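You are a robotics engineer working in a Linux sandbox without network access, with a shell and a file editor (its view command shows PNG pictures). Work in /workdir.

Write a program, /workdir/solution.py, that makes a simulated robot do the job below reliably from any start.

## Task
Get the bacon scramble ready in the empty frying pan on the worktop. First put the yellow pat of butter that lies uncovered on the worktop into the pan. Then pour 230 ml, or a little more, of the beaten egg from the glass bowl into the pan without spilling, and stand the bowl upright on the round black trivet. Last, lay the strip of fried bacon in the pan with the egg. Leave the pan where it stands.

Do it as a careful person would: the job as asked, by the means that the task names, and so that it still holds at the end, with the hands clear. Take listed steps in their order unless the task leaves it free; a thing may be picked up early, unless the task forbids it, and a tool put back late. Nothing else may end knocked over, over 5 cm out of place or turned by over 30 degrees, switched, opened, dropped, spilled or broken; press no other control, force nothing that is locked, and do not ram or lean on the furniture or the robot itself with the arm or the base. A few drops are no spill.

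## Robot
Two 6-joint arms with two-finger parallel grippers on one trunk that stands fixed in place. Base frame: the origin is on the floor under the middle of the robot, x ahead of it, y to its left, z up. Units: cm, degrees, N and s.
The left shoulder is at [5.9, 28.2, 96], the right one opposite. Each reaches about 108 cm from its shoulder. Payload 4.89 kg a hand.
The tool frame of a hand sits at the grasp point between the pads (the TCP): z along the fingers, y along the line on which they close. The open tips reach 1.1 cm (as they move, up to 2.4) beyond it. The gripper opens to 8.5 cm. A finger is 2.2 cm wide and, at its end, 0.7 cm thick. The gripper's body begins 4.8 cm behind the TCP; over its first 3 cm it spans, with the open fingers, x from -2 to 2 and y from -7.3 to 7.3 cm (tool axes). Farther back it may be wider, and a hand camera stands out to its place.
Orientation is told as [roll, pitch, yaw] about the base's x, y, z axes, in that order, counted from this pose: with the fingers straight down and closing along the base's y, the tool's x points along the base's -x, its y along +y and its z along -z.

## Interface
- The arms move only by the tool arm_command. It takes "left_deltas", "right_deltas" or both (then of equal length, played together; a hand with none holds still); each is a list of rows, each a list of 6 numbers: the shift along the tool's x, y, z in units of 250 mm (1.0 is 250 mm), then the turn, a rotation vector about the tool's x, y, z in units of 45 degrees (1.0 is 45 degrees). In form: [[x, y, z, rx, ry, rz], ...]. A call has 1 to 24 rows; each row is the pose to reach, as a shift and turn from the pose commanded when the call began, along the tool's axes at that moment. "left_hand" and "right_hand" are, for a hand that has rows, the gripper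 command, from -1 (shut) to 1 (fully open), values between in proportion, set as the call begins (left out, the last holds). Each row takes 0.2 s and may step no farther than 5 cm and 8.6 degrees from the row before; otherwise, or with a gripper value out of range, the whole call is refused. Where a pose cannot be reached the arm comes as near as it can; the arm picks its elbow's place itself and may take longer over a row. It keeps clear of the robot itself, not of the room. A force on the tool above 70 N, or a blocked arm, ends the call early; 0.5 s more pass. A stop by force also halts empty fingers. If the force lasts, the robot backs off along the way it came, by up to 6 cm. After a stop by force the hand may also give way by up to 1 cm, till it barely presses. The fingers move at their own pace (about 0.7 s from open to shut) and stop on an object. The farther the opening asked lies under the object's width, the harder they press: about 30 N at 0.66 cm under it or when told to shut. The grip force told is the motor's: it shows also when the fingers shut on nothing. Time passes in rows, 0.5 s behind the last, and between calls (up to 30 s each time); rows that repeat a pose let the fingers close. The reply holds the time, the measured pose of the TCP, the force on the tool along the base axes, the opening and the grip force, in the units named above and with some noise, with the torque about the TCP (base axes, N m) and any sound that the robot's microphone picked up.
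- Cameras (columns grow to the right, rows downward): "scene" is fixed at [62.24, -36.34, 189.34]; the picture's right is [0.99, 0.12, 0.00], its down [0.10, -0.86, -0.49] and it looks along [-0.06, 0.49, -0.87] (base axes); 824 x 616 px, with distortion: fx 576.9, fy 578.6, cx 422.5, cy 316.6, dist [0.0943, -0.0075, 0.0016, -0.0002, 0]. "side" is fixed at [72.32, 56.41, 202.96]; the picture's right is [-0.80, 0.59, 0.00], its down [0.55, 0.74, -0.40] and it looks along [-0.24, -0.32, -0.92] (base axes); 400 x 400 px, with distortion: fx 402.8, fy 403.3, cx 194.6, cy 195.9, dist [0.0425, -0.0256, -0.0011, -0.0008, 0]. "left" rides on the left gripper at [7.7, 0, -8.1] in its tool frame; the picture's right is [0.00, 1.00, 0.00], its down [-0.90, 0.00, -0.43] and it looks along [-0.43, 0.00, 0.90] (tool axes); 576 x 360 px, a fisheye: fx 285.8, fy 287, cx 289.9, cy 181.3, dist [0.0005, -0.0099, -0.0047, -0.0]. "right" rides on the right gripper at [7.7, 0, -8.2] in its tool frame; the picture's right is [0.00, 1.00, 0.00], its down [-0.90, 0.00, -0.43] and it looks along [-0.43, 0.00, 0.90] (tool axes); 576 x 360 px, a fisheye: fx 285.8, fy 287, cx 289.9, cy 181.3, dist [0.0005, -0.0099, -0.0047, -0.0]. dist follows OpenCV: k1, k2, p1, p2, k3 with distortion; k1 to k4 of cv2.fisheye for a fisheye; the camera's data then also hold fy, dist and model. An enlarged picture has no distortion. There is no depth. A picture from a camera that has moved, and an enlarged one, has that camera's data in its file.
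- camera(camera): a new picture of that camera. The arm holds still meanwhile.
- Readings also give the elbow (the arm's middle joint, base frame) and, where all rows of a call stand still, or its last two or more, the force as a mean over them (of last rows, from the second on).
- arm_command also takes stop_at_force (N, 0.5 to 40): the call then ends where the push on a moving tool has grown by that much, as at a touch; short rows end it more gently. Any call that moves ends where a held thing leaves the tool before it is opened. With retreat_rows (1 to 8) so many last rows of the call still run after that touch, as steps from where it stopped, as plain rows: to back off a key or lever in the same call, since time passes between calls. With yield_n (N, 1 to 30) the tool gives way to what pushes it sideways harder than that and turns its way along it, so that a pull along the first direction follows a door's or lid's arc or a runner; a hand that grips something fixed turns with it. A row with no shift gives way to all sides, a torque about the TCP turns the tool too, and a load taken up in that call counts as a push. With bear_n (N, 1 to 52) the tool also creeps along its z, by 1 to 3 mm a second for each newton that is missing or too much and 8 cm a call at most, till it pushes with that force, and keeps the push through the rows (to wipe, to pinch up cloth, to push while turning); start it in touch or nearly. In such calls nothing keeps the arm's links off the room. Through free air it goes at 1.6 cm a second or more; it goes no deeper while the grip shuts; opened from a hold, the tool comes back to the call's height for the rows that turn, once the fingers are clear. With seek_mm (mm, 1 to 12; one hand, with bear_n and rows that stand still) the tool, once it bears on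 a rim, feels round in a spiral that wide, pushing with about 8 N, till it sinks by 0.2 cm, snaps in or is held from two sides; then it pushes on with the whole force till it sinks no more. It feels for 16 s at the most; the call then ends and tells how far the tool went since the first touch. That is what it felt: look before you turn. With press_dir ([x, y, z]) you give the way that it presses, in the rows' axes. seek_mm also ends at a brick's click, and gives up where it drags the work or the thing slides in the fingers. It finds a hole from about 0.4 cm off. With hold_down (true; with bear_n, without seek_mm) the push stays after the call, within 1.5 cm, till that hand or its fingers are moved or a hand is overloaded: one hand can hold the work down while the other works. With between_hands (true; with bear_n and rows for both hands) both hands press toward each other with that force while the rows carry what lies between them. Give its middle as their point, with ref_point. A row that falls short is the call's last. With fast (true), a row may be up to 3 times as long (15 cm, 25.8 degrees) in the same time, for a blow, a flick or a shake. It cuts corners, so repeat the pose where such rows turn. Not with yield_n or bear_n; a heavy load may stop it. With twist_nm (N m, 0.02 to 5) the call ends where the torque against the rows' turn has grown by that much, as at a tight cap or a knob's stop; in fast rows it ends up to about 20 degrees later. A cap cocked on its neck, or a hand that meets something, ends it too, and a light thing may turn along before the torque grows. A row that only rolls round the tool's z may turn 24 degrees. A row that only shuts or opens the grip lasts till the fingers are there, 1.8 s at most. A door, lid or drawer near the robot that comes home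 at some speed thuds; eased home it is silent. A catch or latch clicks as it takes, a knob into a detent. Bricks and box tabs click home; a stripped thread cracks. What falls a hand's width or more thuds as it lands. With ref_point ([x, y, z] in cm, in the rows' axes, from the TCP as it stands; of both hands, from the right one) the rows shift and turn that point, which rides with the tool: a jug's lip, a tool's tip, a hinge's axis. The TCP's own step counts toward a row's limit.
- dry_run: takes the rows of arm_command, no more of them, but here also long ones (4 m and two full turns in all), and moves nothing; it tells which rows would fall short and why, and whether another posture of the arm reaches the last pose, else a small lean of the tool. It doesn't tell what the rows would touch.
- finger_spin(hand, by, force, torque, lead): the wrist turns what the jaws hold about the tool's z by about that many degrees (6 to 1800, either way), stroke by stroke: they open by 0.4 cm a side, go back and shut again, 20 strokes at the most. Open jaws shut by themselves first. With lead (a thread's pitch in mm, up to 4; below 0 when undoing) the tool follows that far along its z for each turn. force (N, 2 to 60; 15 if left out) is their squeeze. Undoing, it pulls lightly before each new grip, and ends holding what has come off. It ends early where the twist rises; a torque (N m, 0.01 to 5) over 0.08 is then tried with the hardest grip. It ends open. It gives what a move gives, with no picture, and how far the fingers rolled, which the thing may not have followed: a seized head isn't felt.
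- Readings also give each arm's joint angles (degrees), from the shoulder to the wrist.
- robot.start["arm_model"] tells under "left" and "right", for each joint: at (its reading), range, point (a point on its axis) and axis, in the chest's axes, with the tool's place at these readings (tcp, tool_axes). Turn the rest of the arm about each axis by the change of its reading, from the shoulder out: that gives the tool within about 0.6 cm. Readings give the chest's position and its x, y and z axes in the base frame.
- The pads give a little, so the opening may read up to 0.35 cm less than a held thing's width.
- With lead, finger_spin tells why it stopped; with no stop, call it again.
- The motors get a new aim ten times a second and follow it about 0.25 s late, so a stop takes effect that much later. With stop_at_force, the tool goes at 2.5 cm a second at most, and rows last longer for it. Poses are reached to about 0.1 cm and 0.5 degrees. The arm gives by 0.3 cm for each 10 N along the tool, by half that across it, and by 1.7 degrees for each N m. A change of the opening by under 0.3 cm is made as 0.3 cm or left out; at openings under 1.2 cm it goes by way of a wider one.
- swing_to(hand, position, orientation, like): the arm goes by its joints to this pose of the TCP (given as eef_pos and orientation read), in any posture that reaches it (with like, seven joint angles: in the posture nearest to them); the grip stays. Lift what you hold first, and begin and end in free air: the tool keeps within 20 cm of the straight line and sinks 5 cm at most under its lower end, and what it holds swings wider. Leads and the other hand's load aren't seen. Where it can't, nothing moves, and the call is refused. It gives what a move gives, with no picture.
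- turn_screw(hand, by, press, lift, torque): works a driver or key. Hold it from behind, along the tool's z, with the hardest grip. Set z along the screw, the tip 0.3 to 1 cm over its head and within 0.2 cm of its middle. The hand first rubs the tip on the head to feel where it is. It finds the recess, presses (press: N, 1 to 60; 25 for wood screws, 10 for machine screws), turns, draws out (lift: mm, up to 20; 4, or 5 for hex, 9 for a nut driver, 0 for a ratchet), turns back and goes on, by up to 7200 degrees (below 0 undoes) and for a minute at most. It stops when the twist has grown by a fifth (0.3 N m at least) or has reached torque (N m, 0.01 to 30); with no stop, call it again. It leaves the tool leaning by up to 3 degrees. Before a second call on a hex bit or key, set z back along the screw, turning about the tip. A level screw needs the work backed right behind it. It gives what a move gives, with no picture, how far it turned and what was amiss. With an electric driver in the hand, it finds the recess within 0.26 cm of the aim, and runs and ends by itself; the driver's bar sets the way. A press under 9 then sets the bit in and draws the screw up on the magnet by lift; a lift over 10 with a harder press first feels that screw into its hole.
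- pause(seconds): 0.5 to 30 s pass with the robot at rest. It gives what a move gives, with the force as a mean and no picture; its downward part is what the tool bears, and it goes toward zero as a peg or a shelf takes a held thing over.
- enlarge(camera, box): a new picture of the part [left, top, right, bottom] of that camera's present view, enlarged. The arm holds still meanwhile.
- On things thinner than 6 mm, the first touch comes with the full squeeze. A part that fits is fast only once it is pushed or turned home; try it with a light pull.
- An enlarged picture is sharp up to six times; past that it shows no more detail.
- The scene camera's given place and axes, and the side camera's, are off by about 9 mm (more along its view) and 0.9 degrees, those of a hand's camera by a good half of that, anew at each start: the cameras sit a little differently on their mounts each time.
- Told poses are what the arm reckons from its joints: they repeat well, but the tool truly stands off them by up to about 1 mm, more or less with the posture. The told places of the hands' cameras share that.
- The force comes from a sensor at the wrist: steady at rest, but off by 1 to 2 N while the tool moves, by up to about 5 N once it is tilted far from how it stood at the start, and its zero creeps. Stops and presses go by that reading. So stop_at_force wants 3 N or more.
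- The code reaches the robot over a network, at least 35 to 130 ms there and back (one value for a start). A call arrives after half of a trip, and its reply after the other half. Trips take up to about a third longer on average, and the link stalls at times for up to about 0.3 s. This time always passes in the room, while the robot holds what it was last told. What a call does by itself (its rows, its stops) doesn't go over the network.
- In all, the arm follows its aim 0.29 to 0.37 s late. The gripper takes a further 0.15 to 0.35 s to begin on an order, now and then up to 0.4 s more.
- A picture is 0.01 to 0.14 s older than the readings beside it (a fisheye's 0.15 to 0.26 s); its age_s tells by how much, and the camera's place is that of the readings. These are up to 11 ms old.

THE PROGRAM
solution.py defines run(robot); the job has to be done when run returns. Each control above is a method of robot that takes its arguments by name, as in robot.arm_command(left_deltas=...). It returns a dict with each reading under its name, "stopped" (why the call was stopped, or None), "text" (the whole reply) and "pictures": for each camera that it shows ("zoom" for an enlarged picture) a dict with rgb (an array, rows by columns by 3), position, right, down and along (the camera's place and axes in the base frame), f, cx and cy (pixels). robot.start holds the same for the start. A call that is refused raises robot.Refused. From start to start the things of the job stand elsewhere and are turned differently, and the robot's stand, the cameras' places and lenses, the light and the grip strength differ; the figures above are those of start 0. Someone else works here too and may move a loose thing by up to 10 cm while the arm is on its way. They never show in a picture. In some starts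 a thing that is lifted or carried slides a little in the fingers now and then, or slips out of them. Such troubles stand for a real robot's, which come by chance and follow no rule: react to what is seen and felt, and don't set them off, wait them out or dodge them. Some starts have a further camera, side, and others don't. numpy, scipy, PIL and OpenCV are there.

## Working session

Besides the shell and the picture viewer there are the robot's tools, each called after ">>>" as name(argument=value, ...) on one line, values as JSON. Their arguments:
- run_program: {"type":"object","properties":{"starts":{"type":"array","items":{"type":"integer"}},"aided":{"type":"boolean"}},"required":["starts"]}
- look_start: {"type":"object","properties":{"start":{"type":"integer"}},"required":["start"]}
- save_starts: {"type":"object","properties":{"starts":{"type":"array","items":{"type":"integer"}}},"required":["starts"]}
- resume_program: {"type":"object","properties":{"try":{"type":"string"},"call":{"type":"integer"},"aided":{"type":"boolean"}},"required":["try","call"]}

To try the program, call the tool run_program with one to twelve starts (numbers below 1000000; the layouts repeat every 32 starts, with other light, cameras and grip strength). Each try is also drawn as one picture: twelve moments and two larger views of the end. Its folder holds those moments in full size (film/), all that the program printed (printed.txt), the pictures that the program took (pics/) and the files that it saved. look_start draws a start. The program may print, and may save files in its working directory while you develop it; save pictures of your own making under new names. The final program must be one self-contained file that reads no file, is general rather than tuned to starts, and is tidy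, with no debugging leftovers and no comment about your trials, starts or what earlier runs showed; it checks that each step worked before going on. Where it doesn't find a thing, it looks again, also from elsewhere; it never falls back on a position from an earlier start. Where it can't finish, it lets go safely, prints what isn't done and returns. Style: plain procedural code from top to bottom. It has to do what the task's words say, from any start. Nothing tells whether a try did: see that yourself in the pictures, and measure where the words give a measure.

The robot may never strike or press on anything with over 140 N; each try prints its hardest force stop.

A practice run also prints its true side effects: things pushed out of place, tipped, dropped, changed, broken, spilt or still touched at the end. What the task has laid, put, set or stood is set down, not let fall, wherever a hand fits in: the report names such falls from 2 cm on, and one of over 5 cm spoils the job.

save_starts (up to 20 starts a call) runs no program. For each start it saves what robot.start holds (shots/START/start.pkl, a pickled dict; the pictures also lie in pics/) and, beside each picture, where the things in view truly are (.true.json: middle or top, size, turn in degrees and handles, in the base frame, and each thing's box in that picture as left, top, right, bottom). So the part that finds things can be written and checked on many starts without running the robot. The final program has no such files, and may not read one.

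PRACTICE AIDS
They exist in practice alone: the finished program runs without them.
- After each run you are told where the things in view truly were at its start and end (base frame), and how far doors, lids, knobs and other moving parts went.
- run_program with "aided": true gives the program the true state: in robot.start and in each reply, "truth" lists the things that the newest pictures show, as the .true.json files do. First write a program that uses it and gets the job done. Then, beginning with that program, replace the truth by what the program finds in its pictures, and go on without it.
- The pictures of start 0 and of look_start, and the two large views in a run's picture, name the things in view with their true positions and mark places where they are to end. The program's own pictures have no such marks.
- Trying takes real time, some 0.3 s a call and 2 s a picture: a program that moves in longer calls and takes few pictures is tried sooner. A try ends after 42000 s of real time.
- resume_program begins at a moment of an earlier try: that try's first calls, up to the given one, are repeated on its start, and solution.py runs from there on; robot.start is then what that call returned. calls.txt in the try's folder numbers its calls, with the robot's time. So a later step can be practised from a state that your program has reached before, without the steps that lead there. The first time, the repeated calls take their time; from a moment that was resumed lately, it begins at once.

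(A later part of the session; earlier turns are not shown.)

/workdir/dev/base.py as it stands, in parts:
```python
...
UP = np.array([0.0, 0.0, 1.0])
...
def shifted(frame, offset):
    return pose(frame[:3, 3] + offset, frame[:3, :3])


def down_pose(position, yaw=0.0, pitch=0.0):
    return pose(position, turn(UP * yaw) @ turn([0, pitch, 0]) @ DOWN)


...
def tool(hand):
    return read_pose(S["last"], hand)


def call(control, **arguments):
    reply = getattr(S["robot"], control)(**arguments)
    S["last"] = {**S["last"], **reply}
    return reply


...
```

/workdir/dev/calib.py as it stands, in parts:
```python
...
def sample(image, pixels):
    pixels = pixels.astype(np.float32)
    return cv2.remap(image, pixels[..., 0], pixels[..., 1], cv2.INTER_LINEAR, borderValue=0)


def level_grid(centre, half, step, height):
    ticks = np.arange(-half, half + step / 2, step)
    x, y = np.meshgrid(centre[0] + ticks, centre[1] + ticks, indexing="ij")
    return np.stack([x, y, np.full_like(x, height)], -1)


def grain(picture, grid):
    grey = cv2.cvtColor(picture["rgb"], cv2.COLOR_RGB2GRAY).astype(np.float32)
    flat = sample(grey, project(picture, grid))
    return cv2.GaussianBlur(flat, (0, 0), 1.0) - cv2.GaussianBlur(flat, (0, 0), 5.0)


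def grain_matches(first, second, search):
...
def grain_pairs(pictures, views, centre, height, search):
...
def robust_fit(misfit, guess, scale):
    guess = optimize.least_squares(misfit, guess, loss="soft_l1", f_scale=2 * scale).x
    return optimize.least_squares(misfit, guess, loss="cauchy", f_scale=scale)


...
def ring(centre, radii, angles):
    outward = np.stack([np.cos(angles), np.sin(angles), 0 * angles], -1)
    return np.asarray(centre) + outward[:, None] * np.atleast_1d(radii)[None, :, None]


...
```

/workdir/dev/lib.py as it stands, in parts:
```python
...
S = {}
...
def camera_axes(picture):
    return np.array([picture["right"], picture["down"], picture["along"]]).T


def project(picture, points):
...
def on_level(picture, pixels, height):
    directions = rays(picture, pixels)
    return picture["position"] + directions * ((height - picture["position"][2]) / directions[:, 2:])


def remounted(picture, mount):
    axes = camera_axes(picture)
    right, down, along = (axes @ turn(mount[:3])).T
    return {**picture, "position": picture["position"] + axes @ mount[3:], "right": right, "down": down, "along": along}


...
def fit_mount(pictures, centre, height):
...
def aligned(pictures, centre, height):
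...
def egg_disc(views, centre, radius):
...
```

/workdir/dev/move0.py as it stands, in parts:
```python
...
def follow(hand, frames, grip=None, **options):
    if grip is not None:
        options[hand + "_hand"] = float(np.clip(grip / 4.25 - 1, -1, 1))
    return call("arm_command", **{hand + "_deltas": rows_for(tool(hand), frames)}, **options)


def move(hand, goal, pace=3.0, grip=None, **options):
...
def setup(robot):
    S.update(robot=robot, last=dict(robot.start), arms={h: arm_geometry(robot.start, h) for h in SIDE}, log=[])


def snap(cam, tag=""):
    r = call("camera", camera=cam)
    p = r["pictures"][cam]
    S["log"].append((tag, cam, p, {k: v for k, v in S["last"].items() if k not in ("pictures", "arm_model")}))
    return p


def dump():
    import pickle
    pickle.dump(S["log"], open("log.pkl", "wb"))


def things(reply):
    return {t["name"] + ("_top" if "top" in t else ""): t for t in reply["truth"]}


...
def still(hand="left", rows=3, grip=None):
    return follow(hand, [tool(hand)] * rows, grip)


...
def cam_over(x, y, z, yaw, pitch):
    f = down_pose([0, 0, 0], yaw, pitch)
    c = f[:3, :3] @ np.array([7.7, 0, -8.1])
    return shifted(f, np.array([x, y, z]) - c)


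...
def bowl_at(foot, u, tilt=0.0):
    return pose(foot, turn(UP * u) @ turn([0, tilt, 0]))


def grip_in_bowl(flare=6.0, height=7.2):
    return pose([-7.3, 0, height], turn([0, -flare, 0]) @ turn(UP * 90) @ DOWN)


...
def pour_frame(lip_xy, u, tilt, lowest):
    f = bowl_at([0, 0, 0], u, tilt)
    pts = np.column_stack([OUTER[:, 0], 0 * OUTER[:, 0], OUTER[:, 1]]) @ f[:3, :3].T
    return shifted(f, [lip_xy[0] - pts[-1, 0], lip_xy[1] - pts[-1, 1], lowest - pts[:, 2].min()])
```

>>> run_program(starts=[6,29], aided=true)

```text
start 6: the program ran to its end; ended at 213 s after 123 calls; force stops 0; side effects: none; picture: runs/006_start6/film.png
truly, at the start (base frame, cm): pat of butter middle [58.0, 0.0, 91.7]; pan top [61.3, 41.2, 91.4], turned 74.0 degrees; glass mixing bowl middle [78.0, 10.0, 94.8], turned -90.0 degrees; frying pan middle [63.9, 50.4, 95.2], turned 74.0 degrees; trivet top [54.1, -27.4, 92.8], turned -132.0 degrees; strip of fried bacon middle [50.7, 12.1, 91.3], turned 166.0 degrees
truly, at the end (base frame, cm): pat of butter middle [58.0, 0.0, 91.7]; pan top [61.3, 41.2, 91.4], turned 74.0 degrees; glass mixing bowl middle [78.4, 9.6, 94.8], turned -87.0 degrees; frying pan middle [63.9, 50.4, 95.2], turned 74.0 degrees; trivet top [54.1, -27.4, 92.8], turned -132.0 degrees; strip of fried bacon middle [50.7, 12.1, 91.3], turned 166.0 degrees; whisk middle [80.0, -4.9, 93.0], turned 159.0 degrees; egg carton lid middle [106.5, 23.0, 96.9], turned to -0.0 degrees (shut 0.0, open 150.0); ramekin middle [103.2, 1.0, 93.3], turned -90.0 degrees; egg carton middle [106.5, 23.0, 92.7], turned -90.0 degrees; top drawer middle [74.1, 40.0, 77.6], slid to 0.0 (shut 0.0, open 63.0); toaster browning dial middle [86.7,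 48.5, 94.8], turned to 100.0 degrees (shut 0.0, open 250.0); pepper mill middle [112.0, -1.0, 100.0], turned -90.0 degrees; toaster lever middle [97.6, 51.5, 103.6], slid to -0.0 (shut 0.0, open 7.6); slice of thick bread middle [79.5, -26.0, 93.8]; toaster middle [100.7, 51.5, 100.5], turned -90.0 degrees
truly, parts that move: egg carton lid turns from 0 (shut) to 150 (open) degrees: -0 at the start, -0 to -0 on the way, -0 at the end; toaster browning dial turns from 0 (shut) to 250 (open) degrees: 100 at the start, 100 to 100 on the way, 100 at the end; top drawer slides from 0 (shut) to 630 (open) mm: 0 at the start, 0 to 0 on the way, 0 at the end; toaster cancel button slides from 0 (shut) to 2 (open) mm: -0 at the start, -0 to -0 on the way, -0 at the end; toaster lever slides from 0 (shut) to 76 (open) mm: -0 at the start, -0 to -0 on the way, -0 at the end; second drawer slides from 0 (shut) to 630 (open) mm: 0 at the start, 0 to 0 on the way, 0 at the end
5 f23 Fz-8.4 T0.46 |
z7x-8 t98 d[-0.1 0.0 -0.4] tilt4 w0.45 f23 Fz-7.3 T0.63 |
z7x0 t100 d[-0.2 0.1 -0.4] tilt4 w0.45 f24 Fz-7.7 T0.57 |
z3x0 t102 d[-0.1 0.1 -0.4] tilt4 w0.45 f23 Fz-7.4 T0.68 |
down t106 d[-0.1 -0.0 -0.3] tilt1 w0.45 f23 Fz-3.9 T0.10 stopped in row 17 (left hand): the force on the to|
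== cycle 3 6.2 10
shut t118 d[0.1 0.1 0.7] tilt3 w0.45 f23 Fz-2.5 T0.52 |
z1x0 t119 d[0.2 0.1 0.6] tilt5 w0.45 f24 Fz-8.9 T0.42 |
z2.5x0 t121 d[0.1 0.1 0.6] tilt5 w0.45 f24 Fz-8.7 T0.58 |
z4x0 t122 d[0.1 0.1 0.6] tilt4 w0.45 f24 Fz-8.8 T0.49 |
z7x0 t124 d[0.1 0.1 0.6] tilt4 w0.45 f24 Fz-8.6 T0.58 |
z7x0 t125 d[0.1 0.1 0.6] tilt4 w0.45 f23 Fz-8.7 T0.50 |
z7x-8 t128 d[0.2 0.1 0.6] tilt4 w0.45 f23 Fz-8.9 T0.54 |
z7x0 t130 d[0.1 0.1 0.6] tilt4 w0.45 f24 Fz-8.1 T0.60 |
z7x-8 t133 d[0.2 0.0 0.5] tilt4 w0.45 f24 Fz-8.2 T0.51 |
z7x0 t136 d[0.2 0.1 0.6] tilt4 w0.45 f23 Fz-8.2 T0.44 |
z3x0 t138 d[0.1 0.1 0.6] tilt4 w0.45 f23 Fz-7.8 T0.51 |
down t142 d[0.3 0.1 0.6] tilt4 w0.45 f23 Fz-8.1 T0.47 |
== cycle 4 5.4 6
shut t152 d[-0.0 0.0 0.1] tilt0 w0.40 f24 Fz-0.5 T0.43 |
z1x0 t153 d[-0.0 0.0 0.0] tilt0 w0.45 f23 Fz-8.7 T0.55 |
z2.5x0 t155 d[-0.1 0.0 0.1] tilt1 w0.45 f23 Fz-7.7 T0.59 |
z4x0 t156 d[0.0 0.0 0.0] tilt0 w0.45 f23 Fz-8.6 T0.56 |
z7x0 t157 d[-0.1 0.0 0.0] tilt0 w0.45 f23 Fz-8.5 T0.61 |
z7x0 t158 d[0.0 0.0 0.1] tilt1 w0.45 f24 Fz-8.4 T0.57 |
z7x-8 t161 d[-0.0 -0.0 0.0] tilt1 w0.45 f23 Fz-8.5 T0.59 |
z7x0 t164 d[-0.0 0.0 -0.0] tilt0 w0.45 f24 Fz-8.6 T0.58 |
z7x-8 t167 d[-0.0 -0.0 0.1] tilt0 w0.45 f23 Fz-8.1 T0.54 |
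z7x0 t170 d[0.0 0.1 0.0] tilt1 w0.45 f23 Fz-8.0 T0.48 |
z3x0 t172 d[-0.1 0.1 -0.0] tilt1 w0.45 f24 Fz-7.5 T0.57 |
down t176 d[-0.0 -0.0 -0.0] tilt1 w0.45 f24 Fz-4.6 T0.42 stopped in row 17 (left hand): the force on the to|
== cycle 5 6.2 6
shut t186 d[0.0 0.0 0.1] tilt0 w0.40 f23 Fz-0.1 T0.32 |
z1x0 t187 d[0.1 0.0 0.1] tilt1 w0.40 f23 Fz-9.1 T0.48 |
z2.5x0 t189 d[-0.0 0.1 0.1] tilt1 w0.40 f23 Fz-8.7 T0.49 |
z4x0 t190 d[0.1 0.1 0.1] tilt1 w0.40 f23 Fz-9.1 T0.61 |
z7x0 t191 d[0.1 0.1 0.1] tilt0 w0.40 f23 Fz-9.1 T0.57 |
z7x0 t192 d[0.1 0.1 0.1] tilt0 w0.40 f23 Fz-8.7 T0.49 |
z7x-8 t195 d[0.1 0.1 0.1] tilt0 w0.40 f23 Fz-9.3 T0.62 |
z7x0 t198 d[0.0 0.1 0.1] tilt0 w0.40 f23 Fz-8.1 T0.55 |
z7x-8 t201 d[0.1 0.1 0.1] tilt0 w0.40 f23 Fz-8.0 T0.56 |
z7x0 t204 d[0.0 0.1 0.1] tilt0 w0.40 f23 Fz-8.2 T0.47 |
z3x0 t206 d[0.0 0.1 0.1] tilt0 w0.40 f23 Fz-8.1 T0.62 |
down t210 d[0.1 0.0 0.1] tilt0 w0.40 f23 Fz-4.7 T0.39 stopped in row 17 (left hand): the force on the to|

start 29: the program ran to its end; ended at 224 s after 123 calls; force stops 0; side effects: none; picture: runs/006_start29/film.png
truly, at the start (base frame, cm): pat of butter middle [58.0, 0.0, 91.7]; pan top [59.7, 38.2, 91.4], turned 100.0 degrees; glass mixing bowl middle [78.0, 10.0, 94.8], turned -90.0 degrees; frying pan middle [58.0, 47.6, 95.2], turned 100.0 degrees; trivet top [53.0, -13.2, 92.8], turned -78.0 degrees; strip of fried bacon middle [49.7, 12.0, 91.3], turned -122.0 degrees; trivet middle [53.0, -13.2, 91.9], turned -78.0 degrees
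truly, at the end (base frame, cm): pat of butter middle [58.0, 0.0, 91.7]; pan top [59.7, 38.2, 91.4], turned 100.0 degrees; glass mixing bowl middle [78.3, 9.9, 94.8], turned -87.0 degrees; frying pan middle [58.0, 47.6, 95.2], turned 100.0 degrees; trivet top [53.0, -13.2, 92.8], turned -78.0 degrees; strip of fried bacon middle [49.7, 12.0, 91.3], turned -122.0 degrees; whisk middle [80.0, -4.9, 93.0], turned 159.0 degrees; egg carton lid middle [106.5, 23.0, 96.9], turned to -0.0 degrees (shut 0.0, open 150.0); ramekin middle [103.2, 1.0, 93.3], turned -90.0 degrees; egg carton middle [106.5, 23.0, 92.7], turned -90.0 degrees; top drawer middle [74.1, 40.0, 77.6], slid to 0.0 (shut 0.0, open 63.0); toaster browning dial middle [86.7, 48.5, 94.8], turned to 100.0 degrees (shut 0.0, open 250.0); trivet middle [53.0, -13.2, 91.9], turned -78.0 degrees; salt shaker middle [112.5, 6.5, 95.4], turned -90.0 degrees; toaster cancel button middle [87.0, 54.5, 94.8], slid to -0.0 (shut 0.0, open 0.2); pepper mill middle [112.0, -1.0, 100.0], turned -90.0 degrees
truly, parts that move: egg carton lid turns from 0 (shut) to 150 (open) degrees: -0 at the start, -0 to -0 on the way, -0 at the end; toaster browning dial turns from 0 (shut) to 250 (open) degrees: 100 at the start, 100 to 100 on the way, 100 at the end; top drawer slides from 0 (shut) to 630 (open) mm: 0 at the start, 0 to 0 on the way, 0 at the end; toaster cancel button slides from 0 (shut) to 2 (open) mm: -0 at the start, -0 to -0 on the way, -0 at the end; second drawer slides from 0 (shut) to 630 (open) mm: 0 at the start, 0 to 0 on the way, 0 at the end; toaster lever slides from 0 (shut) to 76 (open) mm: -0 at the start, -0 to -0 on the way, -0 at the end
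z7x0 t100 d[-0.2 -0.0 -0.4] tilt3 w0.35 f36 Fz-8.5 T0.68 |
z7x-8 t103 d[-0.1 -0.0 -0.4] tilt3 w0.35 f36 Fz-8.8 T0.75 |
z7x0 t106 d[-0.2 -0.0 -0.4] tilt3 w0.35 f35 Fz-8.2 T0.59 |
z3x0 t108 d[-0.2 0.0 -0.4] tilt4 w0.35 f36 Fz-8.0 T0.64 |
down t112 d[-0.2 0.0 -0.4] tilt2 w0.35 f36 Fz-6.3 T0.34 stopped in row 16 (left hand): the force on the to|
== cycle 3 6.2 10
shut t123 d[0.1 0.1 0.6] tilt4 w0.35 f35 Fz-3.7 T0.65 |
z1x0 t125 d[0.1 0.0 0.6] tilt5 w0.35 f36 Fz-8.8 T0.63 |
z2.5x0 t126 d[0.1 -0.0 0.7] tilt5 w0.35 f36 Fz-8.9 T0.72 |
z4x0 t128 d[0.2 0.1 0.6] tilt5 w0.35 f35 Fz-8.6 T0.66 |
z7x0 t130 d[0.1 -0.0 0.6] tilt5 w0.35 f35 Fz-8.8 T0.63 |
z7x0 t131 d[0.1 0.0 0.6] tilt5 w0.35 f36 Fz-8.4 T0.64 |
z7x-8 t134 d[0.2 0.0 0.7] tilt5 w0.35 f36 Fz-8.3 T0.66 |
z7x0 t137 d[0.1 0.0 0.7] tilt5 w0.35 f36 Fz-8.4 T0.65 |
z7x-8 t140 d[0.2 0.1 0.7] tilt5 w0.35 f36 Fz-8.5 T0.71 |
z7x0 t143 d[0.1 0.0 0.7] tilt5 w0.35 f35 Fz-8.6 T0.62 |
z3x0 t145 d[0.2 0.0 0.7] tilt5 w0.35 f35 Fz-7.6 T0.61 |
down t149 d[0.1 0.0 0.6] tilt5 w0.35 f35 Fz-6.3 T0.60 |
== cycle 4 5.4 6
shut t160 d[-0.1 0.1 0.2] tilt0 w0.35 f36 Fz1.6 T0.31 |
z1x0 t161 d[-0.1 0.1 0.2] tilt1 w0.35 f36 Fz-7.7 T0.60 |
z2.5x0 t162 d[-0.1 0.1 0.1] tilt1 w0.35 f35 Fz-8.8 T0.64 |
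z4x0 t164 d[-0.1 0.0 0.1] tilt0 w0.35 f35 Fz-8.2 T0.61 |
z7x0 t165 d[-0.1 0.0 0.2] tilt1 w0.35 f36 Fz-8.7 T0.60 |
z7x0 t167 d[-0.2 0.0 0.2] tilt1 w0.35 f35 Fz-8.6 T0.62 |
z7x-8 t170 d[-0.1 0.0 0.1] tilt0 w0.35 f35 Fz-8.3 T0.70 |
z7x0 t173 d[-0.1 0.1 0.2] tilt1 w0.35 f35 Fz-8.6 T0.58 |
z7x-8 t175 d[-0.1 0.1 0.2] tilt1 w0.35 f35 Fz-8.7 T0.67 |
z7x0 t178 d[-0.1 0.0 0.2] tilt1 w0.35 f36 Fz-7.5 T0.64 |
z3x0 t180 d[-0.1 0.1 0.1] tilt1 w0.35 f35 Fz-7.8 T0.60 |
down t184 d[-0.0 0.1 0.2] tilt1 w0.35 f36 Fz-2.5 T0.52 |
== cycle 5 6.2 6
shut t196 d[-0.1 -0.0 0.1] tilt0 w0.35 f36 Fz0.2 T0.37 |
z1x0 t197 d[-0.0 0.1 0.2] tilt1 w0.35 f36 Fz-8.1 T0.60 |
z2.5x0 t198 d[0.0 -0.0 0.1] tilt1 w0.35 f36 Fz-8.8 T0.63 |
z4x0 t200 d[-0.0 0.0 0.1] tilt0 w0.35 f36 Fz-9.2 T0.71 |
z7x0 t201 d[-0.0 0.1 0.1] tilt0 w0.35 f36 Fz-8.6 T0.61 |
z7x0 t203 d[-0.0 -0.0 0.1] tilt1 w0.35 f35 Fz-9.0 T0.65 |
z7x-8 t205 d[0.0 -0.1 0.0] tilt0 w0.35 f36 Fz-8.8 T0.62 |
z7x0 t208 d[0.0 -0.0 0.0] tilt1 w0.35 f36 Fz-8.9 T0.62 |
z7x-8 t211 d[-0.0 -0.0 0.1] tilt1 w0.35 f36 Fz-8.8 T0.66 |
z7x0 t214 d[-0.0 0.0 0.1] tilt1 w0.35 f36 Fz-8.1 T0.69 |
z3x0 t216 d[0.0 0.0 0.1] tilt1 w0.35 f36 Fz-8.2 T0.61 |
down t221 d[-0.1 0.0 0.1] tilt1 w0.35 f36 Fz-6.2 T0.59 stopped in row 17 (left hand): the force on the to|
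```

```bash
cd /workdir; for s in 6 29; do echo == $s; head -27 runs/006_start$s/printed.txt | cut -c1-66; done
```

```text
== 6
== cycle 0 6.2 6
shut t16 d[0.1 0.0 0.1] tilt0 w0.48 f25 Fz-0.4 T0.28 |
z1x0 t18 d[0.1 0.0 0.0] tilt1 w0.48 f24 Fz-8.8 T0.60 |
z2.5x0 t19 d[0.0 0.1 0.0] tilt1 w0.48 f24 Fz-8.7 T0.60 |
z4x0 t20 d[0.0 0.1 0.0] tilt1 w0.48 f24 Fz-8.8 T0.64 |
z7x0 t21 d[-0.0 0.1 0.0] tilt1 w0.48 f24 Fz-8.5 T0.45 |
z7x0 t22 d[-0.0 0.1 0.1] tilt1 w0.48 f24 Fz-8.5 T0.53 |
z7x-8 t25 d[0.1 -0.0 0.0] tilt1 w0.48 f25 Fz-8.8 T0.59 |
z7x0 t28 d[0.1 0.0 0.1] tilt1 w0.48 f24 Fz-7.7 T0.57 |
z7x-8 t31 d[0.0 0.0 0.1] tilt1 w0.48 f24 Fz-7.9 T0.62 |
z7x0 t34 d[0.1 0.1 0.0] tilt1 w0.48 f24 Fz-8.2 T0.59 |
z3x0 t36 d[0.1 0.0 -0.0] tilt1 w0.48 f24 Fz-7.9 T0.59 |
down t40 d[0.0 0.1 0.0] tilt1 w0.48 f25 Fz-4.9 T0.47 stopped in ro
== cycle 1 7.2 6
shut t50 d[0.1 0.0 0.2] tilt0 w0.48 f24 Fz-0.6 T0.20 |
z1x0 t51 d[0.1 -0.0 0.1] tilt0 w0.48 f24 Fz-9.1 T0.53 |
z2.5x0 t52 d[0.2 0.1 -0.2] tilt1 w0.45 f23 Fz-8.5 T0.56 |
z4x0 t54 d[0.1 -0.0 -0.2] tilt0 w0.45 f24 Fz-8.3 T0.55 |
z7x0 t55 d[0.1 -0.0 -0.2] tilt0 w0.45 f24 Fz-8.4 T0.56 |
z7x0 t56 d[0.1 0.1 -0.2] tilt0 w0.45 f24 Fz-8.3 T0.54 |
z7x-8 t59 d[0.2 0.0 -0.2] tilt0 w0.45 f24 Fz-7.7 T0.59 |
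z7x0 t62 d[0.2 -0.0 -0.2] tilt0 w0.45 f24 Fz-8.8 T0.52 |
z7x-8 t64 d[0.1 -0.0 -0.2] tilt0 w0.45 f23 Fz-8.7 T0.62 |
z7x0 t67 d[0.2 0.0 -0.2] tilt0 w0.45 f24 Fz-8.3 T0.57 |
z3x0 t69 d[0.1 0.0 -0.1] tilt0 w0.45 f24 Fz-8.1 T0.58 |
down t73 d[0.2 -0.0 -0.2] tilt0 w0.45 f24 Fz-5.4 T0.37 stopped in 
== cycle 2 6.2 2
== 29
== cycle 0 6.2 6
shut t17 d[-0.0 0.1 0.1] tilt0 w0.44 f37 Fz0.7 T0.43 |
z1x0 t18 d[-0.0 0.1 0.1] tilt0 w0.44 f36 Fz-8.8 T0.60 |
z2.5x0 t20 d[-0.0 0.1 0.1] tilt2 w0.44 f37 Fz-8.9 T0.68 |
z4x0 t21 d[-0.1 0.1 0.0] tilt1 w0.44 f36 Fz-8.3 T0.63 |
z7x0 t23 d[-0.0 0.1 0.1] tilt1 w0.44 f37 Fz-8.9 T0.61 |
z7x0 t24 d[-0.0 0.1 0.1] tilt1 w0.44 f37 Fz-8.6 T0.59 |
z7x-8 t27 d[-0.0 0.1 0.0] tilt1 w0.44 f36 Fz-8.5 T0.66 |
z7x0 t29 d[0.0 0.1 0.0] tilt1 w0.44 f37 Fz-8.4 T0.61 |
z7x-8 t32 d[-0.0 0.1 -0.0] tilt0 w0.44 f36 Fz-8.6 T0.60 |
z7x0 t35 d[0.0 0.1 -0.0] tilt1 w0.44 f37 Fz-8.6 T0.70 |
z3x0 t37 d[-0.0 0.2 0.0] tilt1 w0.44 f36 Fz-8.2 T0.67 |
down t41 d[-0.1 0.1 0.0] tilt1 w0.44 f37 Fz-6.8 T0.57 stopped in r
== cycle 1 7.2 6
shut t52 d[0.1 0.1 0.1] tilt0 w0.40 f36 Fz0.6 T0.25 |
z1x0 t54 d[0.1 0.1 -0.1] tilt1 w0.44 f36 Fz-8.5 T0.69 |
z2.5x0 t55 d[0.1 0.1 0.0] tilt0 w0.44 f36 Fz-8.6 T0.64 |
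z4x0 t56 d[0.1 0.1 -0.0] tilt0 w0.44 f36 Fz-8.3 T0.68 |
z7x0 t58 d[0.1 0.1 0.0] tilt0 w0.44 f36 Fz-8.5 T0.65 |
z7x0 t59 d[0.1 0.2 -0.0] tilt0 w0.44 f36 Fz-8.1 T0.71 |
z7x-8 t62 d[0.0 0.2 -0.1] tilt0 w0.44 f36 Fz-8.2 T0.79 |
z7x0 t65 d[0.1 0.0 -0.5] tilt0 w0.35 f36 Fz-8.1 T0.59 |
z7x-8 t68 d[0.1 0.0 -0.6] tilt0 w0.35 f36 Fz-8.3 T0.72 |
z7x0 t71 d[0.1 0.0 -0.5] tilt0 w0.35 f36 Fz-8.2 T0.63 |
z3x0 t72 d[0.1 -0.0 -0.5] tilt0 w0.35 f36 Fz-8.5 T0.62 |
down t76 d[0.1 0.1 -0.5] tilt1 w0.35 f36 Fz-6.2 T0.57 stopped in r
== cycle 2 6.2 2
```

```bash
cd /workdir; cat > dev/t3.py <<'E'
import pickle,sys,time,glob,json,os,re
sys.path.insert(0,'/workdir/dev')
from lib import *
np.set_printoptions(precision=3,suppress=True)
def load(run):
    if os.path.exists(run+'/log.pkl'): return pickle.load(open(run+'/log.pkl','rb'))
def pics(run):
    out=[]
    for f in sorted(glob.glob(run+'/pics/*_left.json'))[1:]:
        p=json.load(open(f))
        for k in ['position','right','down','along','dist']: p[k]=np.array(p[k])
        p['rgb']=cv2.imread(f[:-4]+'png')[...,::-1].copy()
        out.append(p)
    return out
for run,pan in [('runs/005_start0',[63.3,37.9]),('runs/005_start6',[61.3,41.2]),('runs/005_start29',[59.7,38.2])]:
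    P=pics(run)
    m,H,n,e=fit_mount(P[:4],[58,8],91.0);print(run,m,H,n,e)
    P=[remounted(p,m) for p in P[11:]]
    for n in range(5):
        for tag,sel,c,r in [('bowl',P[9*n:9*n+3],[78,10,93.5],6.8),('pan',P[9*n+6:9*n+9],pan+[92],11)]:
            if len(sel)<3: continue
            try:
                V=aligned(sel,c,H)
                d=egg_disc(V,c,r);print(n,tag,d[0],d[1],'%.3f'%d[2],'h %.3f'%(d[0][2]-H),S['align'][0],'%.4f'%S['align'][1], np.abs(S['align'][2]).max(0))
            except Exception as ex: print(n,tag,'fail',ex)
    print([ (l.split()[0],l.split()[1],re.search(r'meanF \[.*?, .*?, (.*?)\]',l).group(1)) for l in open(run+'/printed.txt') if re.match(r'W\d (before|after|tilt)',l)])
E
python3 dev/t3.py
```

```text
runs/005_start0 [-0.029  0.228  0.385  0.225 -0.572 -0.148] 90.87531501119463 615 0.010669221606266266
0 bowl [77.979 10.047 94.121  7.093] 531 0.009 h 3.246 306 0.0042 [0.052 0.08  0.007 0.014 0.025 0.011]
0 pan [63.271 37.906 91.6   10.849] 460 0.013 h 0.725 178 0.0050 [0.017 0.015 0.016 0.042 0.013 0.01 ]
1 bowl [78.195  9.89  93.635  7.033] 530 0.008 h 2.759 312 0.0045 [0.055 0.068 0.022 0.014 0.018 0.004]
1 pan [63.42  37.803 91.906 11.134] 478 0.016 h 1.030 148 0.0029 [0.02  0.045 0.019 0.027 0.025 0.003]
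2 bowl [78.229  9.661 92.932  6.767] 540 0.006 h 2.057 352 0.0052 [0.077 0.105 0.018 0.022 0.01  0.007]
2 pan [63.437 37.798 92.087 11.299] 481 0.017 h 1.212 146 0.0026 [0.024 0.061 0.017 0.047 0.015 0.011]
3 bowl [78.378  9.451 92.387  6.475] 540 0.008 h 1.511 360 0.0052 [0.221 0.08  0.023 0.034 0.013 0.005]
[('W0', 'before', '-7.48'), ('W0', 'tilt42', '-6.5'), ('W0', 'tilt42', '-6.37'), ('W0', 'tilt42', '-6.33'), ('W0', 'after', '-6.69'), ('W1', 'before', '-6.49'), ('W1', 'tilt52', '-4.87'), ('W1', 'tilt52', '-4.81'), ('W1', 'tilt52', '-4.74'), ('W1', 'after', '-4.82'), ('W2', 'before', '-4.93'), ('W2', 'tilt62', '-3.47'), ('W2', 'tilt62', '-3.38'), ('W2', 'tilt62', '-3.34'), ('W2', 'after', '-4.56')]
runs/005_start6 [-0.162  0.238 -0.234 -0.002 -0.367  0.348] 91.04080695086141 608 0.009871594333366929
0 bowl [77.962 10.043 94.23   6.993] 540 0.010 h 3.190 297 0.0049 [0.297 0.043 0.006 0.014 0.015 0.011]
0 pan fail need at least one array to concatenate
1 bowl [77.908 10.064 94.196  7.008] 540 0.009 h 3.155 301 0.0046 [0.239 0.064 0.01  0.017 0.013 0.008]
1 pan [61.352 41.147 92.107 11.083] 429 0.016 h 1.066 157 0.0035 [0.119 0.177 0.031 0.039 0.03  0.007]
2 bowl [77.993  9.98  92.836  6.634] 540 0.009 h 1.795 316 0.0057 [0.361 0.05  0.008 0.017 0.027 0.02 ]
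2 pan [61.332 41.156 92.291 11.217] 435 0.016 h 1.250 146 0.0031 [0.139 0.156 0.033 0.027 0.024 0.022]
3 bowl [78.018  9.734 92.325  6.326] 540 0.010 h 1.284 329 0.0050 [0.333 0.025 0.017 0.015 0.01  0.007]
3 pan [61.335 41.169 92.437 11.269] 446 0.018 h 1.396 143 0.0034 [0.128 0.162 0.034 0.043 0.035 0.008]
4 bowl [78.136  9.496 91.876  6.084] 540 0.006 h 0.836 341 0.0056 [0.281 0.077 0.021 0.006 0.009 0.019]
4 pan [61.508 41.222 92.595 11.416] 217 0.014 h 1.554 30 0.0054 [0.107 0.717 0.41  0.335 0.365 0.378]
[('W0', 'before', '0.42'), ('W0', 'tilt45', '1.17'), ('W0', 'tilt45', '1.14'), ('W0', 'tilt45', '1.17'), ('W0', 'after', '0.31'), ('W1', 'before', '-6.75'), ('W1', 'tilt55', '-4.3'), ('W1', 'tilt55', '-4.16'), ('W1', 'tilt55', '-4.1'), ('W1', 'after', '-5.59'), ('W2', 'before', '-5.62'), ('W2', 'tilt66', '-3.74'), ('W2', 'tilt66', '-3.66'), ('W2', 'tilt66', '-3.59'), ('W2', 'after', '-4.66'), ('W3', 'before', '-5.32'), ('W3', 'tilt80', '-3.23'), ('W3', 'tilt80', '-3.28'), ('W3', 'tilt80', '-3.29'), ('W3', 'after', '-4.55')]
runs/005_start29 [ 0.092 -0.028 -0.448  0.082 -0.43   0.475] 90.9684382795659 551 0.009222274043441558
0 bowl [77.922  9.881 94.876  7.034] 540 0.010 h 3.907 305 0.0049 [0.245 0.094 0.03  0.012 0.032 0.017]
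0 pan [59.665 38.032 91.998 10.959] 458 0.018 h 1.029 154 0.0044 [0.193 0.035 0.021 0.087 0.061 0.024]
1 bowl [78.017  9.765 93.771  6.877] 540 0.009 h 2.802 309 0.0048 [0.181 0.063 0.023 0.031 0.045 0.004]
[('W0', 'before', '-8.82'), ('W0', 'tilt42', '-6.96'), ('W0', 'tilt42', '-6.8'), ('W0', 'tilt42', '-6.71'), ('W0', 'after', '-6.75')]
```

```bash
cd /workdir; python3 - <<'E'
s=open('dev/t3.py').read()
open('dev/util.py','w').write(s[:s.index('for run,pan')])
E
cat > dev/t4.py <<'E'
from util import *
for run in ['runs/005_start0','runs/005_start6','runs/005_start29']:
    P=pics(run)
    m,H,n,e=fit_mount(P[:4],[58,8],91.0)
    Q=[remounted(p,m) for p in P[:4]+P[11:12]+P[17:18]]
    pairs=grain_pairs(Q,Q,[58,12],H,6)
    px=[[(k,project(Q[k],Q[k]['position']+l@camera_axes(Q[k]).T)) for k,l in pr] for pr in pairs if len(pr[0][1])]
    print(run,P[0]['f'],P[0]['fy'],P[0]['cx'],P[0]['cy'],P[0]['dist'],sum(len(p[0][1]) for p in px))
    for free in [0,1,3,5]:
        def mis(v):
            i=np.zeros(5);i[:free]=v[:free]
            V=[remounted({**q,'f':q['f']*(1+i[0]/100),'fy':q['fy']*(1+i[0]/100),'cx':q['cx']+i[1],'cy':q['cy']+i[2],'dist':q['dist']+[i[3]/100,i[4]/100,0,0]},c) for q,c in zip(Q,v[5:].reshape(-1,6))]
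            return np.concatenate([v[:5]*1e-4,v[5:]*0.03]+[(on_level(V[a],pa,H)-on_level(V[b],pb,H))[:,:2].ravel() for (a,pa),(b,pb) in px])
        f=robust_fit(mis,np.zeros(5+6*len(Q)),0.02)
        print(free,f.x[:5],'%.4f %.4f'%(f.cost,np.median(np.abs(f.fun))))
    print(f.x[5:].reshape(-1,6))
ims=[]
for run in ['runs/005_start0','runs/005_start6','runs/005_start29']:
    p=pics(run)[11]['rgb'][...,::-1]
    ims.append(cv2.resize(p[20:320,130:450],None,fx=2,fy=2,interpolation=cv2.INTER_NEAREST))
cv2.imwrite('dev/m0.jpg',np.hstack(ims),[1,95])
E
cd dev; sed -i "s#'runs/#'/workdir/runs/#g; s#'dev/m0#'/workdir/dev/m0#" t4.py; python3 t4.py
```

```text
/workdir/runs/005_start0 285.8 287.0 289.9 181.3 [ 0.001 -0.01  -0.005 -0.   ] 1107
0 [0. 0. 0. 0. 0.] 0.0157 0.0000
1 [ 0. -0. -0. -0. -0.] 0.0157 0.0000
3 [ 0.002  0.008 -0.004  0.    -0.   ] 0.0157 0.0000
5 [ 0.149  0.004 -0.111  0.003 -0.073] 0.0157 0.0000
[[ -0.005   0.002  -0.003  -0.146   0.229  29.87 ]
 [  0.001  -0.     -0.011  -6.16   -2.016  25.424]
 [ -0.004   0.      0.      4.239  -4.475  27.329]
 [  0.005   0.      0.007   0.68   -0.099  31.186]
 [  0.     -0.001   0.004  -5.18  -13.922  20.295]
 [  0.001  -0.      0.003 -32.883  -0.778  28.443]]
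/workdir/runs/005_start6 285.8 287.0 289.9 181.3 [ 0.001 -0.01  -0.005 -0.   ] 1052
0 [0. 0. 0. 0. 0.] 0.0157 0.0000
1 [-0.148  0.    -0.    -0.    -0.   ] 0.0157 0.0000
3 [-0.054  0.288  0.261 -0.    -0.   ] 0.0157 0.0000
5 [ 0.361  0.254 -0.03  -0.182 -0.049] 0.0157 0.0000
[[ -0.002  -0.      0.006  -0.307  -0.182  29.216]
 [  0.002   0.002   0.001  -5.849  -2.561  24.663]
 [ -0.003  -0.     -0.004   4.244  -4.323  26.959]
 [  0.002   0.003  -0.004   0.599  -0.577  30.569]
 [  0.     -0.002   0.004  -5.057 -14.39   19.62 ]
 [  0.002  -0.     -0.004 -36.463   0.265  28.022]]
/workdir/runs/005_start29 285.8 287.0 289.9 181.3 [ 0.001 -0.01  -0.005 -0.   ] 1022
0 [0. 0. 0. 0. 0.] 0.0165 0.0000
1 [ 0.024 -0.    -0.     0.     0.   ] 0.0165 0.0000
3 [ 0.022 -0.008  0.532  0.    -0.   ] 0.0165 0.0000
5 [ 0.271 -0.03   0.353 -0.083 -0.054] 0.0165 0.0000
[[ -0.001  -0.      0.004   2.45   -2.006  28.236]
 [ -0.     -0.      0.     -3.218  -0.319  25.325]
 [ -0.      0.      0.      2.552  -6.57   25.192]
 [  0.001   0.     -0.002   2.452  -3.249  30.354]
 [  0.     -0.     -0.     -2.535 -16.51   19.128]
 [  0.001   0.     -0.002 -30.723   0.013  28.289]]
```

View /workdir/dev/m0.jpg

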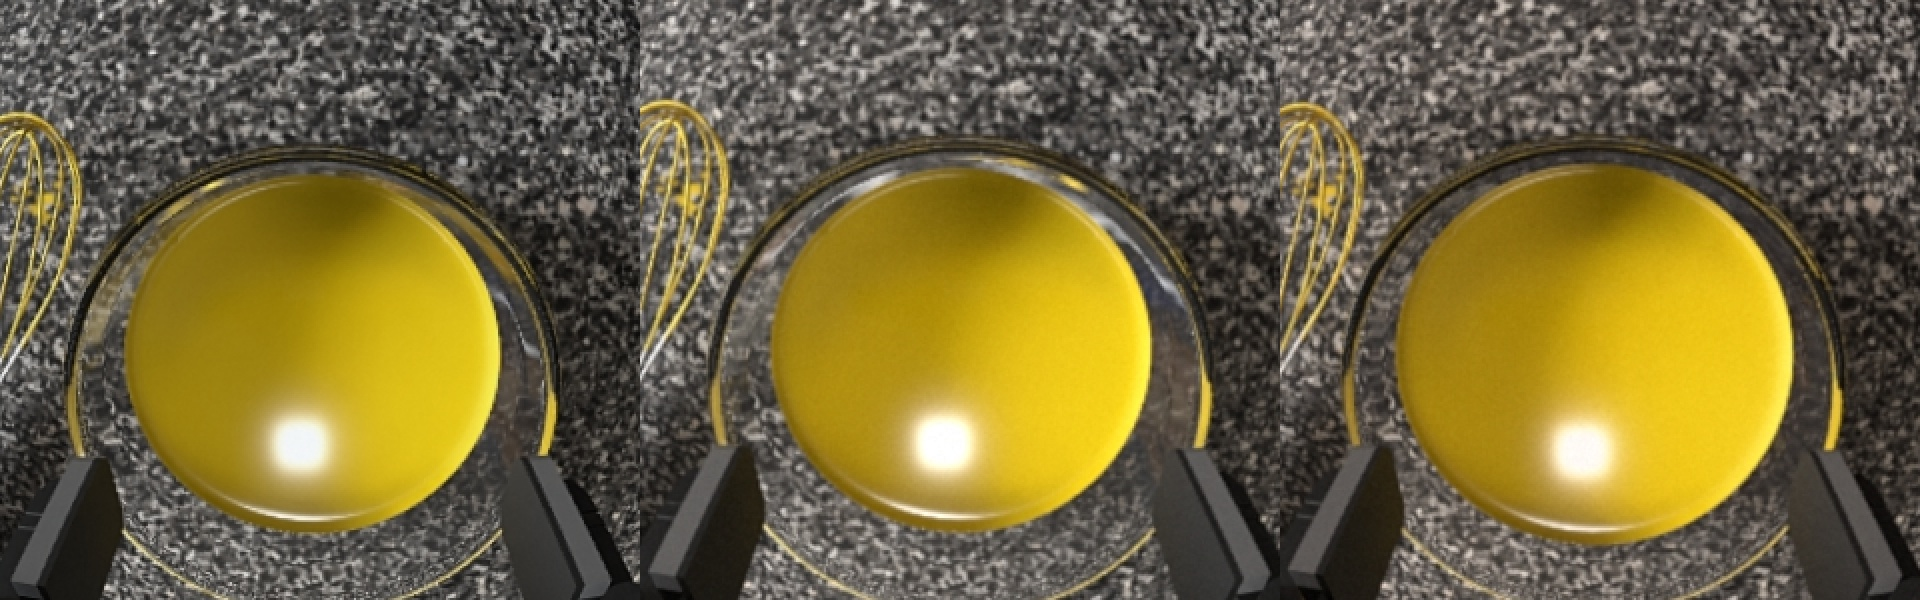

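```bash
cd /workdir/dev; python3 - <<'E'
s=open('t4.py').read()
s=s.replace("(on_level(V[a],pa,H)-on_level(V[b],pb,H))[:,:2].ravel()","((on_level(V[a],pa,H)-on_level(V[b],pb,H))[:,:2]*50/(np.linalg.norm(on_level(V[a],pa,H)-V[a]['position'],axis=1)+np.linalg.norm(on_level(V[b],pb,H)-V[b]['position'],axis=1))[:,None]).ravel()")
s=s[:s.index('ims=[]')]
open('t4.py','w').write(s)
E
python3 t4.py
```

```text
/workdir/runs/005_start0 285.8 287.0 289.9 181.3 [ 0.001 -0.01  -0.005 -0.   ] 1107
0 [0. 0. 0. 0. 0.] 0.0830 0.0038
1 [ 0.116 -0.    -0.     0.     0.   ] 0.0821 0.0037
3 [0.143 0.351 0.053 0.    0.   ] 0.0813 0.0036
5 [ 0.513  0.486 -0.195 -0.283  0.052] 0.0771 0.0033
[[-0.087  0.162 -0.025 -0.029 -0.06  -0.005]
 [-0.072  0.06  -0.064  0.    -0.051  0.009]
 [-0.042  0.123 -0.02   0.012 -0.075  0.   ]
 [ 0.084  0.174  0.01  -0.029  0.012  0.01 ]
 [ 0.005  0.144  0.059 -0.043 -0.026  0.041]
 [ 0.037  0.074  0.017  0.088  0.075  0.023]]
/workdir/runs/005_start6 285.8 287.0 289.9 181.3 [ 0.001 -0.01  -0.005 -0.   ] 1052
0 [0. 0. 0. 0. 0.] 0.0817 0.0039
1 [ 0.068 -0.     0.     0.    -0.   ] 0.0813 0.0039
3 [ 0.1    0.231  0.257 -0.    -0.   ] 0.0806 0.0039
5 [ 0.582  0.397 -0.055 -0.396  0.105] 0.0743 0.0037
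[[ 0.048  0.1   -0.044  0.047 -0.042 -0.036]
 [-0.007  0.195 -0.041 -0.008  0.015 -0.029]
 [-0.113 -0.039 -0.139  0.041 -0.116 -0.056]
 [ 0.187  0.077 -0.084  0.021  0.028 -0.037]
 [ 0.14   0.04  -0.004 -0.055 -0.074 -0.08 ]
 [ 0.088 -0.073 -0.07  -0.143  0.099 -0.035]]
/workdir/runs/005_start29 285.8 287.0 289.9 181.3 [ 0.001 -0.01  -0.005 -0.   ] 1022
0 [0. 0. 0. 0. 0.] 0.1078 0.0038
1 [ 0.055 -0.    -0.    -0.    -0.   ] 0.1075 0.0038
3 [ 0.085  0.225  0.254 -0.     0.   ] 0.1069 0.0038
5 [ 0.452  0.367  0.052 -0.252  0.032] 0.1038 0.0036
[[ 0.021  0.211  0.064  0.053  0.013 -0.042]
 [-0.115  0.152  0.025 -0.01   0.061 -0.044]
 [ 0.089  0.026 -0.036  0.041 -0.068 -0.101]
 [ 0.253  0.166  0.006  0.069  0.092 -0.037]
 [ 0.096  0.126  0.078  0.016 -0.186 -0.162]
 [ 0.154  0.076  0.023 -0.332  0.091 -0.089]]
```

```bash
cd /workdir/dev; cat > t5.py <<'E'
from util import *
M=[];VV=[]
for run in ['runs/005_start0','runs/005_start6','runs/005_start29']:
    P=pics('/workdir/'+run)
    m,H,n,e=fit_mount(P[:4],[58,8],91.0)
    Q=[remounted(p,m) for p in P[11:14]]
    V=aligned(Q,[78,10],H)
    print(S['align'][2], [v['position']-q['position'] for v,q in zip(V,Q)])
    M.append(grain(V[0],level_grid([72,10],24,0.12,H)))
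    d=egg_disc(V,[78,10,94],7)[0]
    VV.append(V)
    for v in V[:1]:
      for a in (0,90,180,270):
        rr=d[3]+np.arange(-0.35,0.36,0.07)
        px=project(v,ring(d[:3],rr,np.radians(np.arange(a-5,a+5,0.5))))
        print(a,' | '.join(' '.join('%3d'%x for x in sample(v['rgb'][...,c].astype(np.float32),px).mean(0)) for c in (0,2)))
for k in (1,2):
    f=grain_matches(M[0],M[k],8)
    A,inl=cv2.estimateAffinePartial2D(f[:,:2],f[:,2:],ransacReprojThreshold=1)
    print(len(f),A)
E
python3 t5.py
```

```text
[[ 0.045  0.08   0.001 -0.011 -0.025  0.001]
 [ 0.041  0.063  0.002 -0.003  0.024 -0.011]
 [ 0.052  0.064  0.007  0.014  0.001  0.01 ]] [array([-0.024, -0.011, -0.007]), array([ 0.021, -0.004,  0.016]), array([ 0.003,  0.014, -0.009])]
0 122 119 116 118 130 126 117 106 100  94  86 |  19  18  23  38  68  84  92  92  92  88  82
90 243 243 244 244 228 162  96  76  79  82  81 |  71  74  77  86  91  61  33  42  58  65  64
180 106 109 106 104 100  92  83  76  74  82  85 |  13  18  17  20  33  51  65  68  68  77  80
270 133 128 124 124 123 114  94  78  70  67  69 |  17  12  11  18  35  52  59  62  62  61  64
[[ 0.297  0.043 -0.006  0.013 -0.013  0.004]
 [ 0.291  0.023 -0.002 -0.014 -0.002  0.007]
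 [ 0.296  0.004 -0.002  0.     0.015 -0.011]] [array([-0.012,  0.013, -0.007]), array([-0.   , -0.014, -0.007]), array([0.012, 0.   , 0.014])]
0 136 134 133 135 132 124 119 115 110 104  96 |  18  19  25  44  62  76  89  96  99  95  88
90 254 254 254 253 233 166 105  85  85  87  87 |  62  65  71  81  85  57  38  47  60  65  66
180 121 126 123 118 115 104  94  93  95 127 121 |  21  29  28  29  44  59  71  80  80 105  99
270 146 142 138 138 138 131 115  99  87  80  79 |  18  14  12  19  38  59  71  76  75  71  70
[[ 0.245  0.087  0.006  0.004  0.032  0.015]
 [ 0.22   0.094  0.03  -0.012 -0.004  0.002]
 [ 0.217  0.084  0.003  0.008 -0.028 -0.017]] [array([ 0.034,  0.004, -0.007]), array([-0.003, -0.012, -0.003]), array([-0.031,  0.008,  0.01 ])]
0 132 130 126 123 117 109  97  88  84  81  82 |  20  19  22  33  46  59  65  68  69  70  71
90 254 254 254 251 227 155  91  70  72  74  78 |  77  81  85  91  91  56  31  37  49  54  58
180 110 116 118 111 101  77  56  58  61  59  52 |  15  27  31  31  38  38  37  50  56  53  44
270 139 134 130 130 128 113  90  75  70  71  73 |  16  13  12  18  33  44  48  52  56  59  62Traceback (most recent call last):
  File "/workdir/dev/t5.py", line 19, in <module>
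    A,inl=cv2.estimateAffinePartial2D(f[:,:2],f[:,2:],ransacReprojThreshold=1)
          ~~~~~~~~~~~~~~~~~~~~~~~~~~~^^^^^^^^^^^^^^^^^^^^^^^^^^^^^^^^^^^^^^^^^
cv2.error: OpenCV(4.12.0) /io/opencv/modules/calib3d/src/ptsetreg.cpp:1108: error: (-215:Assertion failed) count >= 0 && to.checkVector(2) == count in function 'estimateAffinePartial2D'
```

```bash
cd /workdir/dev; sed -i 's/f\[:,:2\],f\[:,2:\]/f[:,:2].astype("f4"),f[:,2:].astype("f4")/' t5.py; python3 t5.py | tail -4
```

```text
134 [[ 0.988  0.002  2.268]
 [-0.002  0.988  2.865]]
131 [[ 0.979 -0.001  4.96 ]
 [ 0.001  0.979  2.428]]
```

```bash
cd /workdir
cat > dev/e5.py <<'E'


def track(tag, G):
    t = things(S["last"]).get("glass mixing bowl")
    r = S["last"]
    if t is None:
        return
    B = tool("left") @ np.linalg.inv(G)
    d = B[:3, :3].T @ (np.array(t["centre"]) - B[:3, 3]) - [0, 0, 3.75]
    print("TR %s t%.0f d[%.1f %.1f %.1f] tilt%s w%.2f f%.0f Fz%.1f %s|" % (tag, r["time_s"], *d, t["tilt"], r["left_grip_width"], r["left_finger_force"], r["left_wrist_force"][2], (r["stopped"] or "")[:50]), end="\n")
    if d[2] < -2 or r["left_grip_width"] < 0.1:
        raise ZeroDivisionError


def hand_zoom(p, centre, radius, tag):
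    a = np.radians(np.arange(0, 360, 10))
    px = project(p, np.array(centre) + radius * np.stack([np.cos(a), np.sin(a), 0 * a], 1))
    lo, hi = np.maximum(px.min(0) - 4, 0), np.minimum(px.max(0) + 4, [576, 360])
    r = call("enlarge", camera="left", box=[int(lo[0]), int(lo[1]), int(hi[0]), int(hi[1])])
    S["log"].append((tag, "zoom", r["pictures"]["zoom"], {k: v for k, v in S["last"].items() if k not in ("pictures", "arm_model")}))


def disc_views(c, z, d, tag):
    for dx, dy in [(-d, 0), (0.5 * d, 0.87 * d), (0.5 * d, -0.87 * d)]:
        move("left", cam_over(c[0] + dx, c[1] + dy, z, 0, 18), grip=8.5)
        call("pause", seconds=0.5)
        p = snap("left", tag)
        hand_zoom(p, [c[0], c[1], 94.5], 8.5, tag)


def torque(tag, G):
    rows = []
    for i in range(25):
        r = call("pause", seconds=0.5)
        rows.append(r["left_wrist_force"] + r["left_torque"] + r["left_mean force"])
    S["log"].append((tag, "torque", None, {"rows": rows, "tool": tool("left")}))


def body(robot):
    T = things(robot.start)
    move("right", down_pose([30, -55, 125]))
    for (x, y, z, yaw, pitch) in [(48, -15, 120, 0, 0), (56, 0, 120, 80, 10), (56, 16, 120, -80, -10), (52, 35, 122, -20, 20)]:
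        move("left", cam_over(x, y, z, yaw, pitch))
        call("pause", seconds=0.5)
        snap("left", "calib")
    bowl = np.array(T["glass mixing bowl"]["centre"])
    pan = np.array(T["pan_top"]["top"])
    if abs(pan[0] - 63.3) < 0.1:
        for z in (118, 135):
            move("left", down_pose([55, 15, z], 0, -100))
            snap("left", "cupboard")
    G = grip_in_bowl(5.5, 6.4)
    k = int(pan[0] * 10) % 3
    for n, tilt in enumerate([[40, 52, 62, 75], [44, 55, 66, 85], [48, 58, 70, 80]][k]):
        disc_views(bowl, 114, 6, f"bowl{n}")
        bowl = np.array(things(S["last"])["glass mixing bowl"]["centre"])
        pan = np.array(things(S["last"]).get("pan_top", {"top": pan})["top"])
        B = bowl_at([bowl[0], bowl[1], 91], -70)
        move("left", shifted(B @ G, UP * 6), grip=4.0)
        move("left", B @ G, stop_at_force=8)
        still(grip=0, rows=1)
        snap("left", f"closed{n}")
        move("left", shifted(B, UP * 7) @ G, pace=0.8); track("lift", G)
        C = bowl_at([pan[0] + 3, pan[1] - 22, 99], -95)
        move("left", C @ G, pace=2); track("check", G)
        torque(f"before{n}", G)
        u = -110
        lip = pan[:2]
        move("left", pour_frame(lip, u, 0, 98) @ G, pace=2); track("pan", G)
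        follow("left", [pour_frame(lip, u, a, 98) @ G for a in np.linspace(0, 25, 12)[1:]]); track("25", G)
        follow("left", [pour_frame(lip, u, a, 98) @ G for a in np.linspace(25, tilt, 25)[1:]]); track(f"tilt{tilt}", G)
        call("pause", seconds=4)
        snap("left", f"tilt{n}:{tilt}")
        follow("left", [pour_frame(lip, u, a, 98) @ G for a in np.linspace(tilt, 0, 20)[1:]]); track("back", G)
        move("left", C @ G, pace=2); track("check", G)
        call("pause", seconds=1)
        p = snap("left", f"check{n}")
        hand_zoom(p, [pan[0], pan[1], 96], 14, f"check{n}")
        torque(f"after{n}", G)
        move("left", shifted(B, UP * 7) @ G, pace=2)
        move("left", shifted(B, UP * 1.5) @ G, pace=1); track("above", G)
        move("left", shifted(B, UP * -0.3) @ G, pace=0.2, stop_at_force=4)
        still(grip=4, rows=1)
        move("left", shifted(tool("left"), UP * 8))
        move("left", cam_over(pan[0] - 3, pan[1], 122, 0, 18), grip=8.5)
        call("pause", seconds=0.5)
        p = snap("left", f"pan{n}")
        hand_zoom(p, [pan[0], pan[1], 96], 14, f"pan{n}")
    disc_views(bowl, 114, 6, "bowl4")


def run(robot):
    setup(robot)
    try:
        body(robot)
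    except ZeroDivisionError:
        snap("left", "lost")
    dump()
E
cat dev/base.py dev/move0.py dev/e5.py > solution.py
```

```text
(no output)
```

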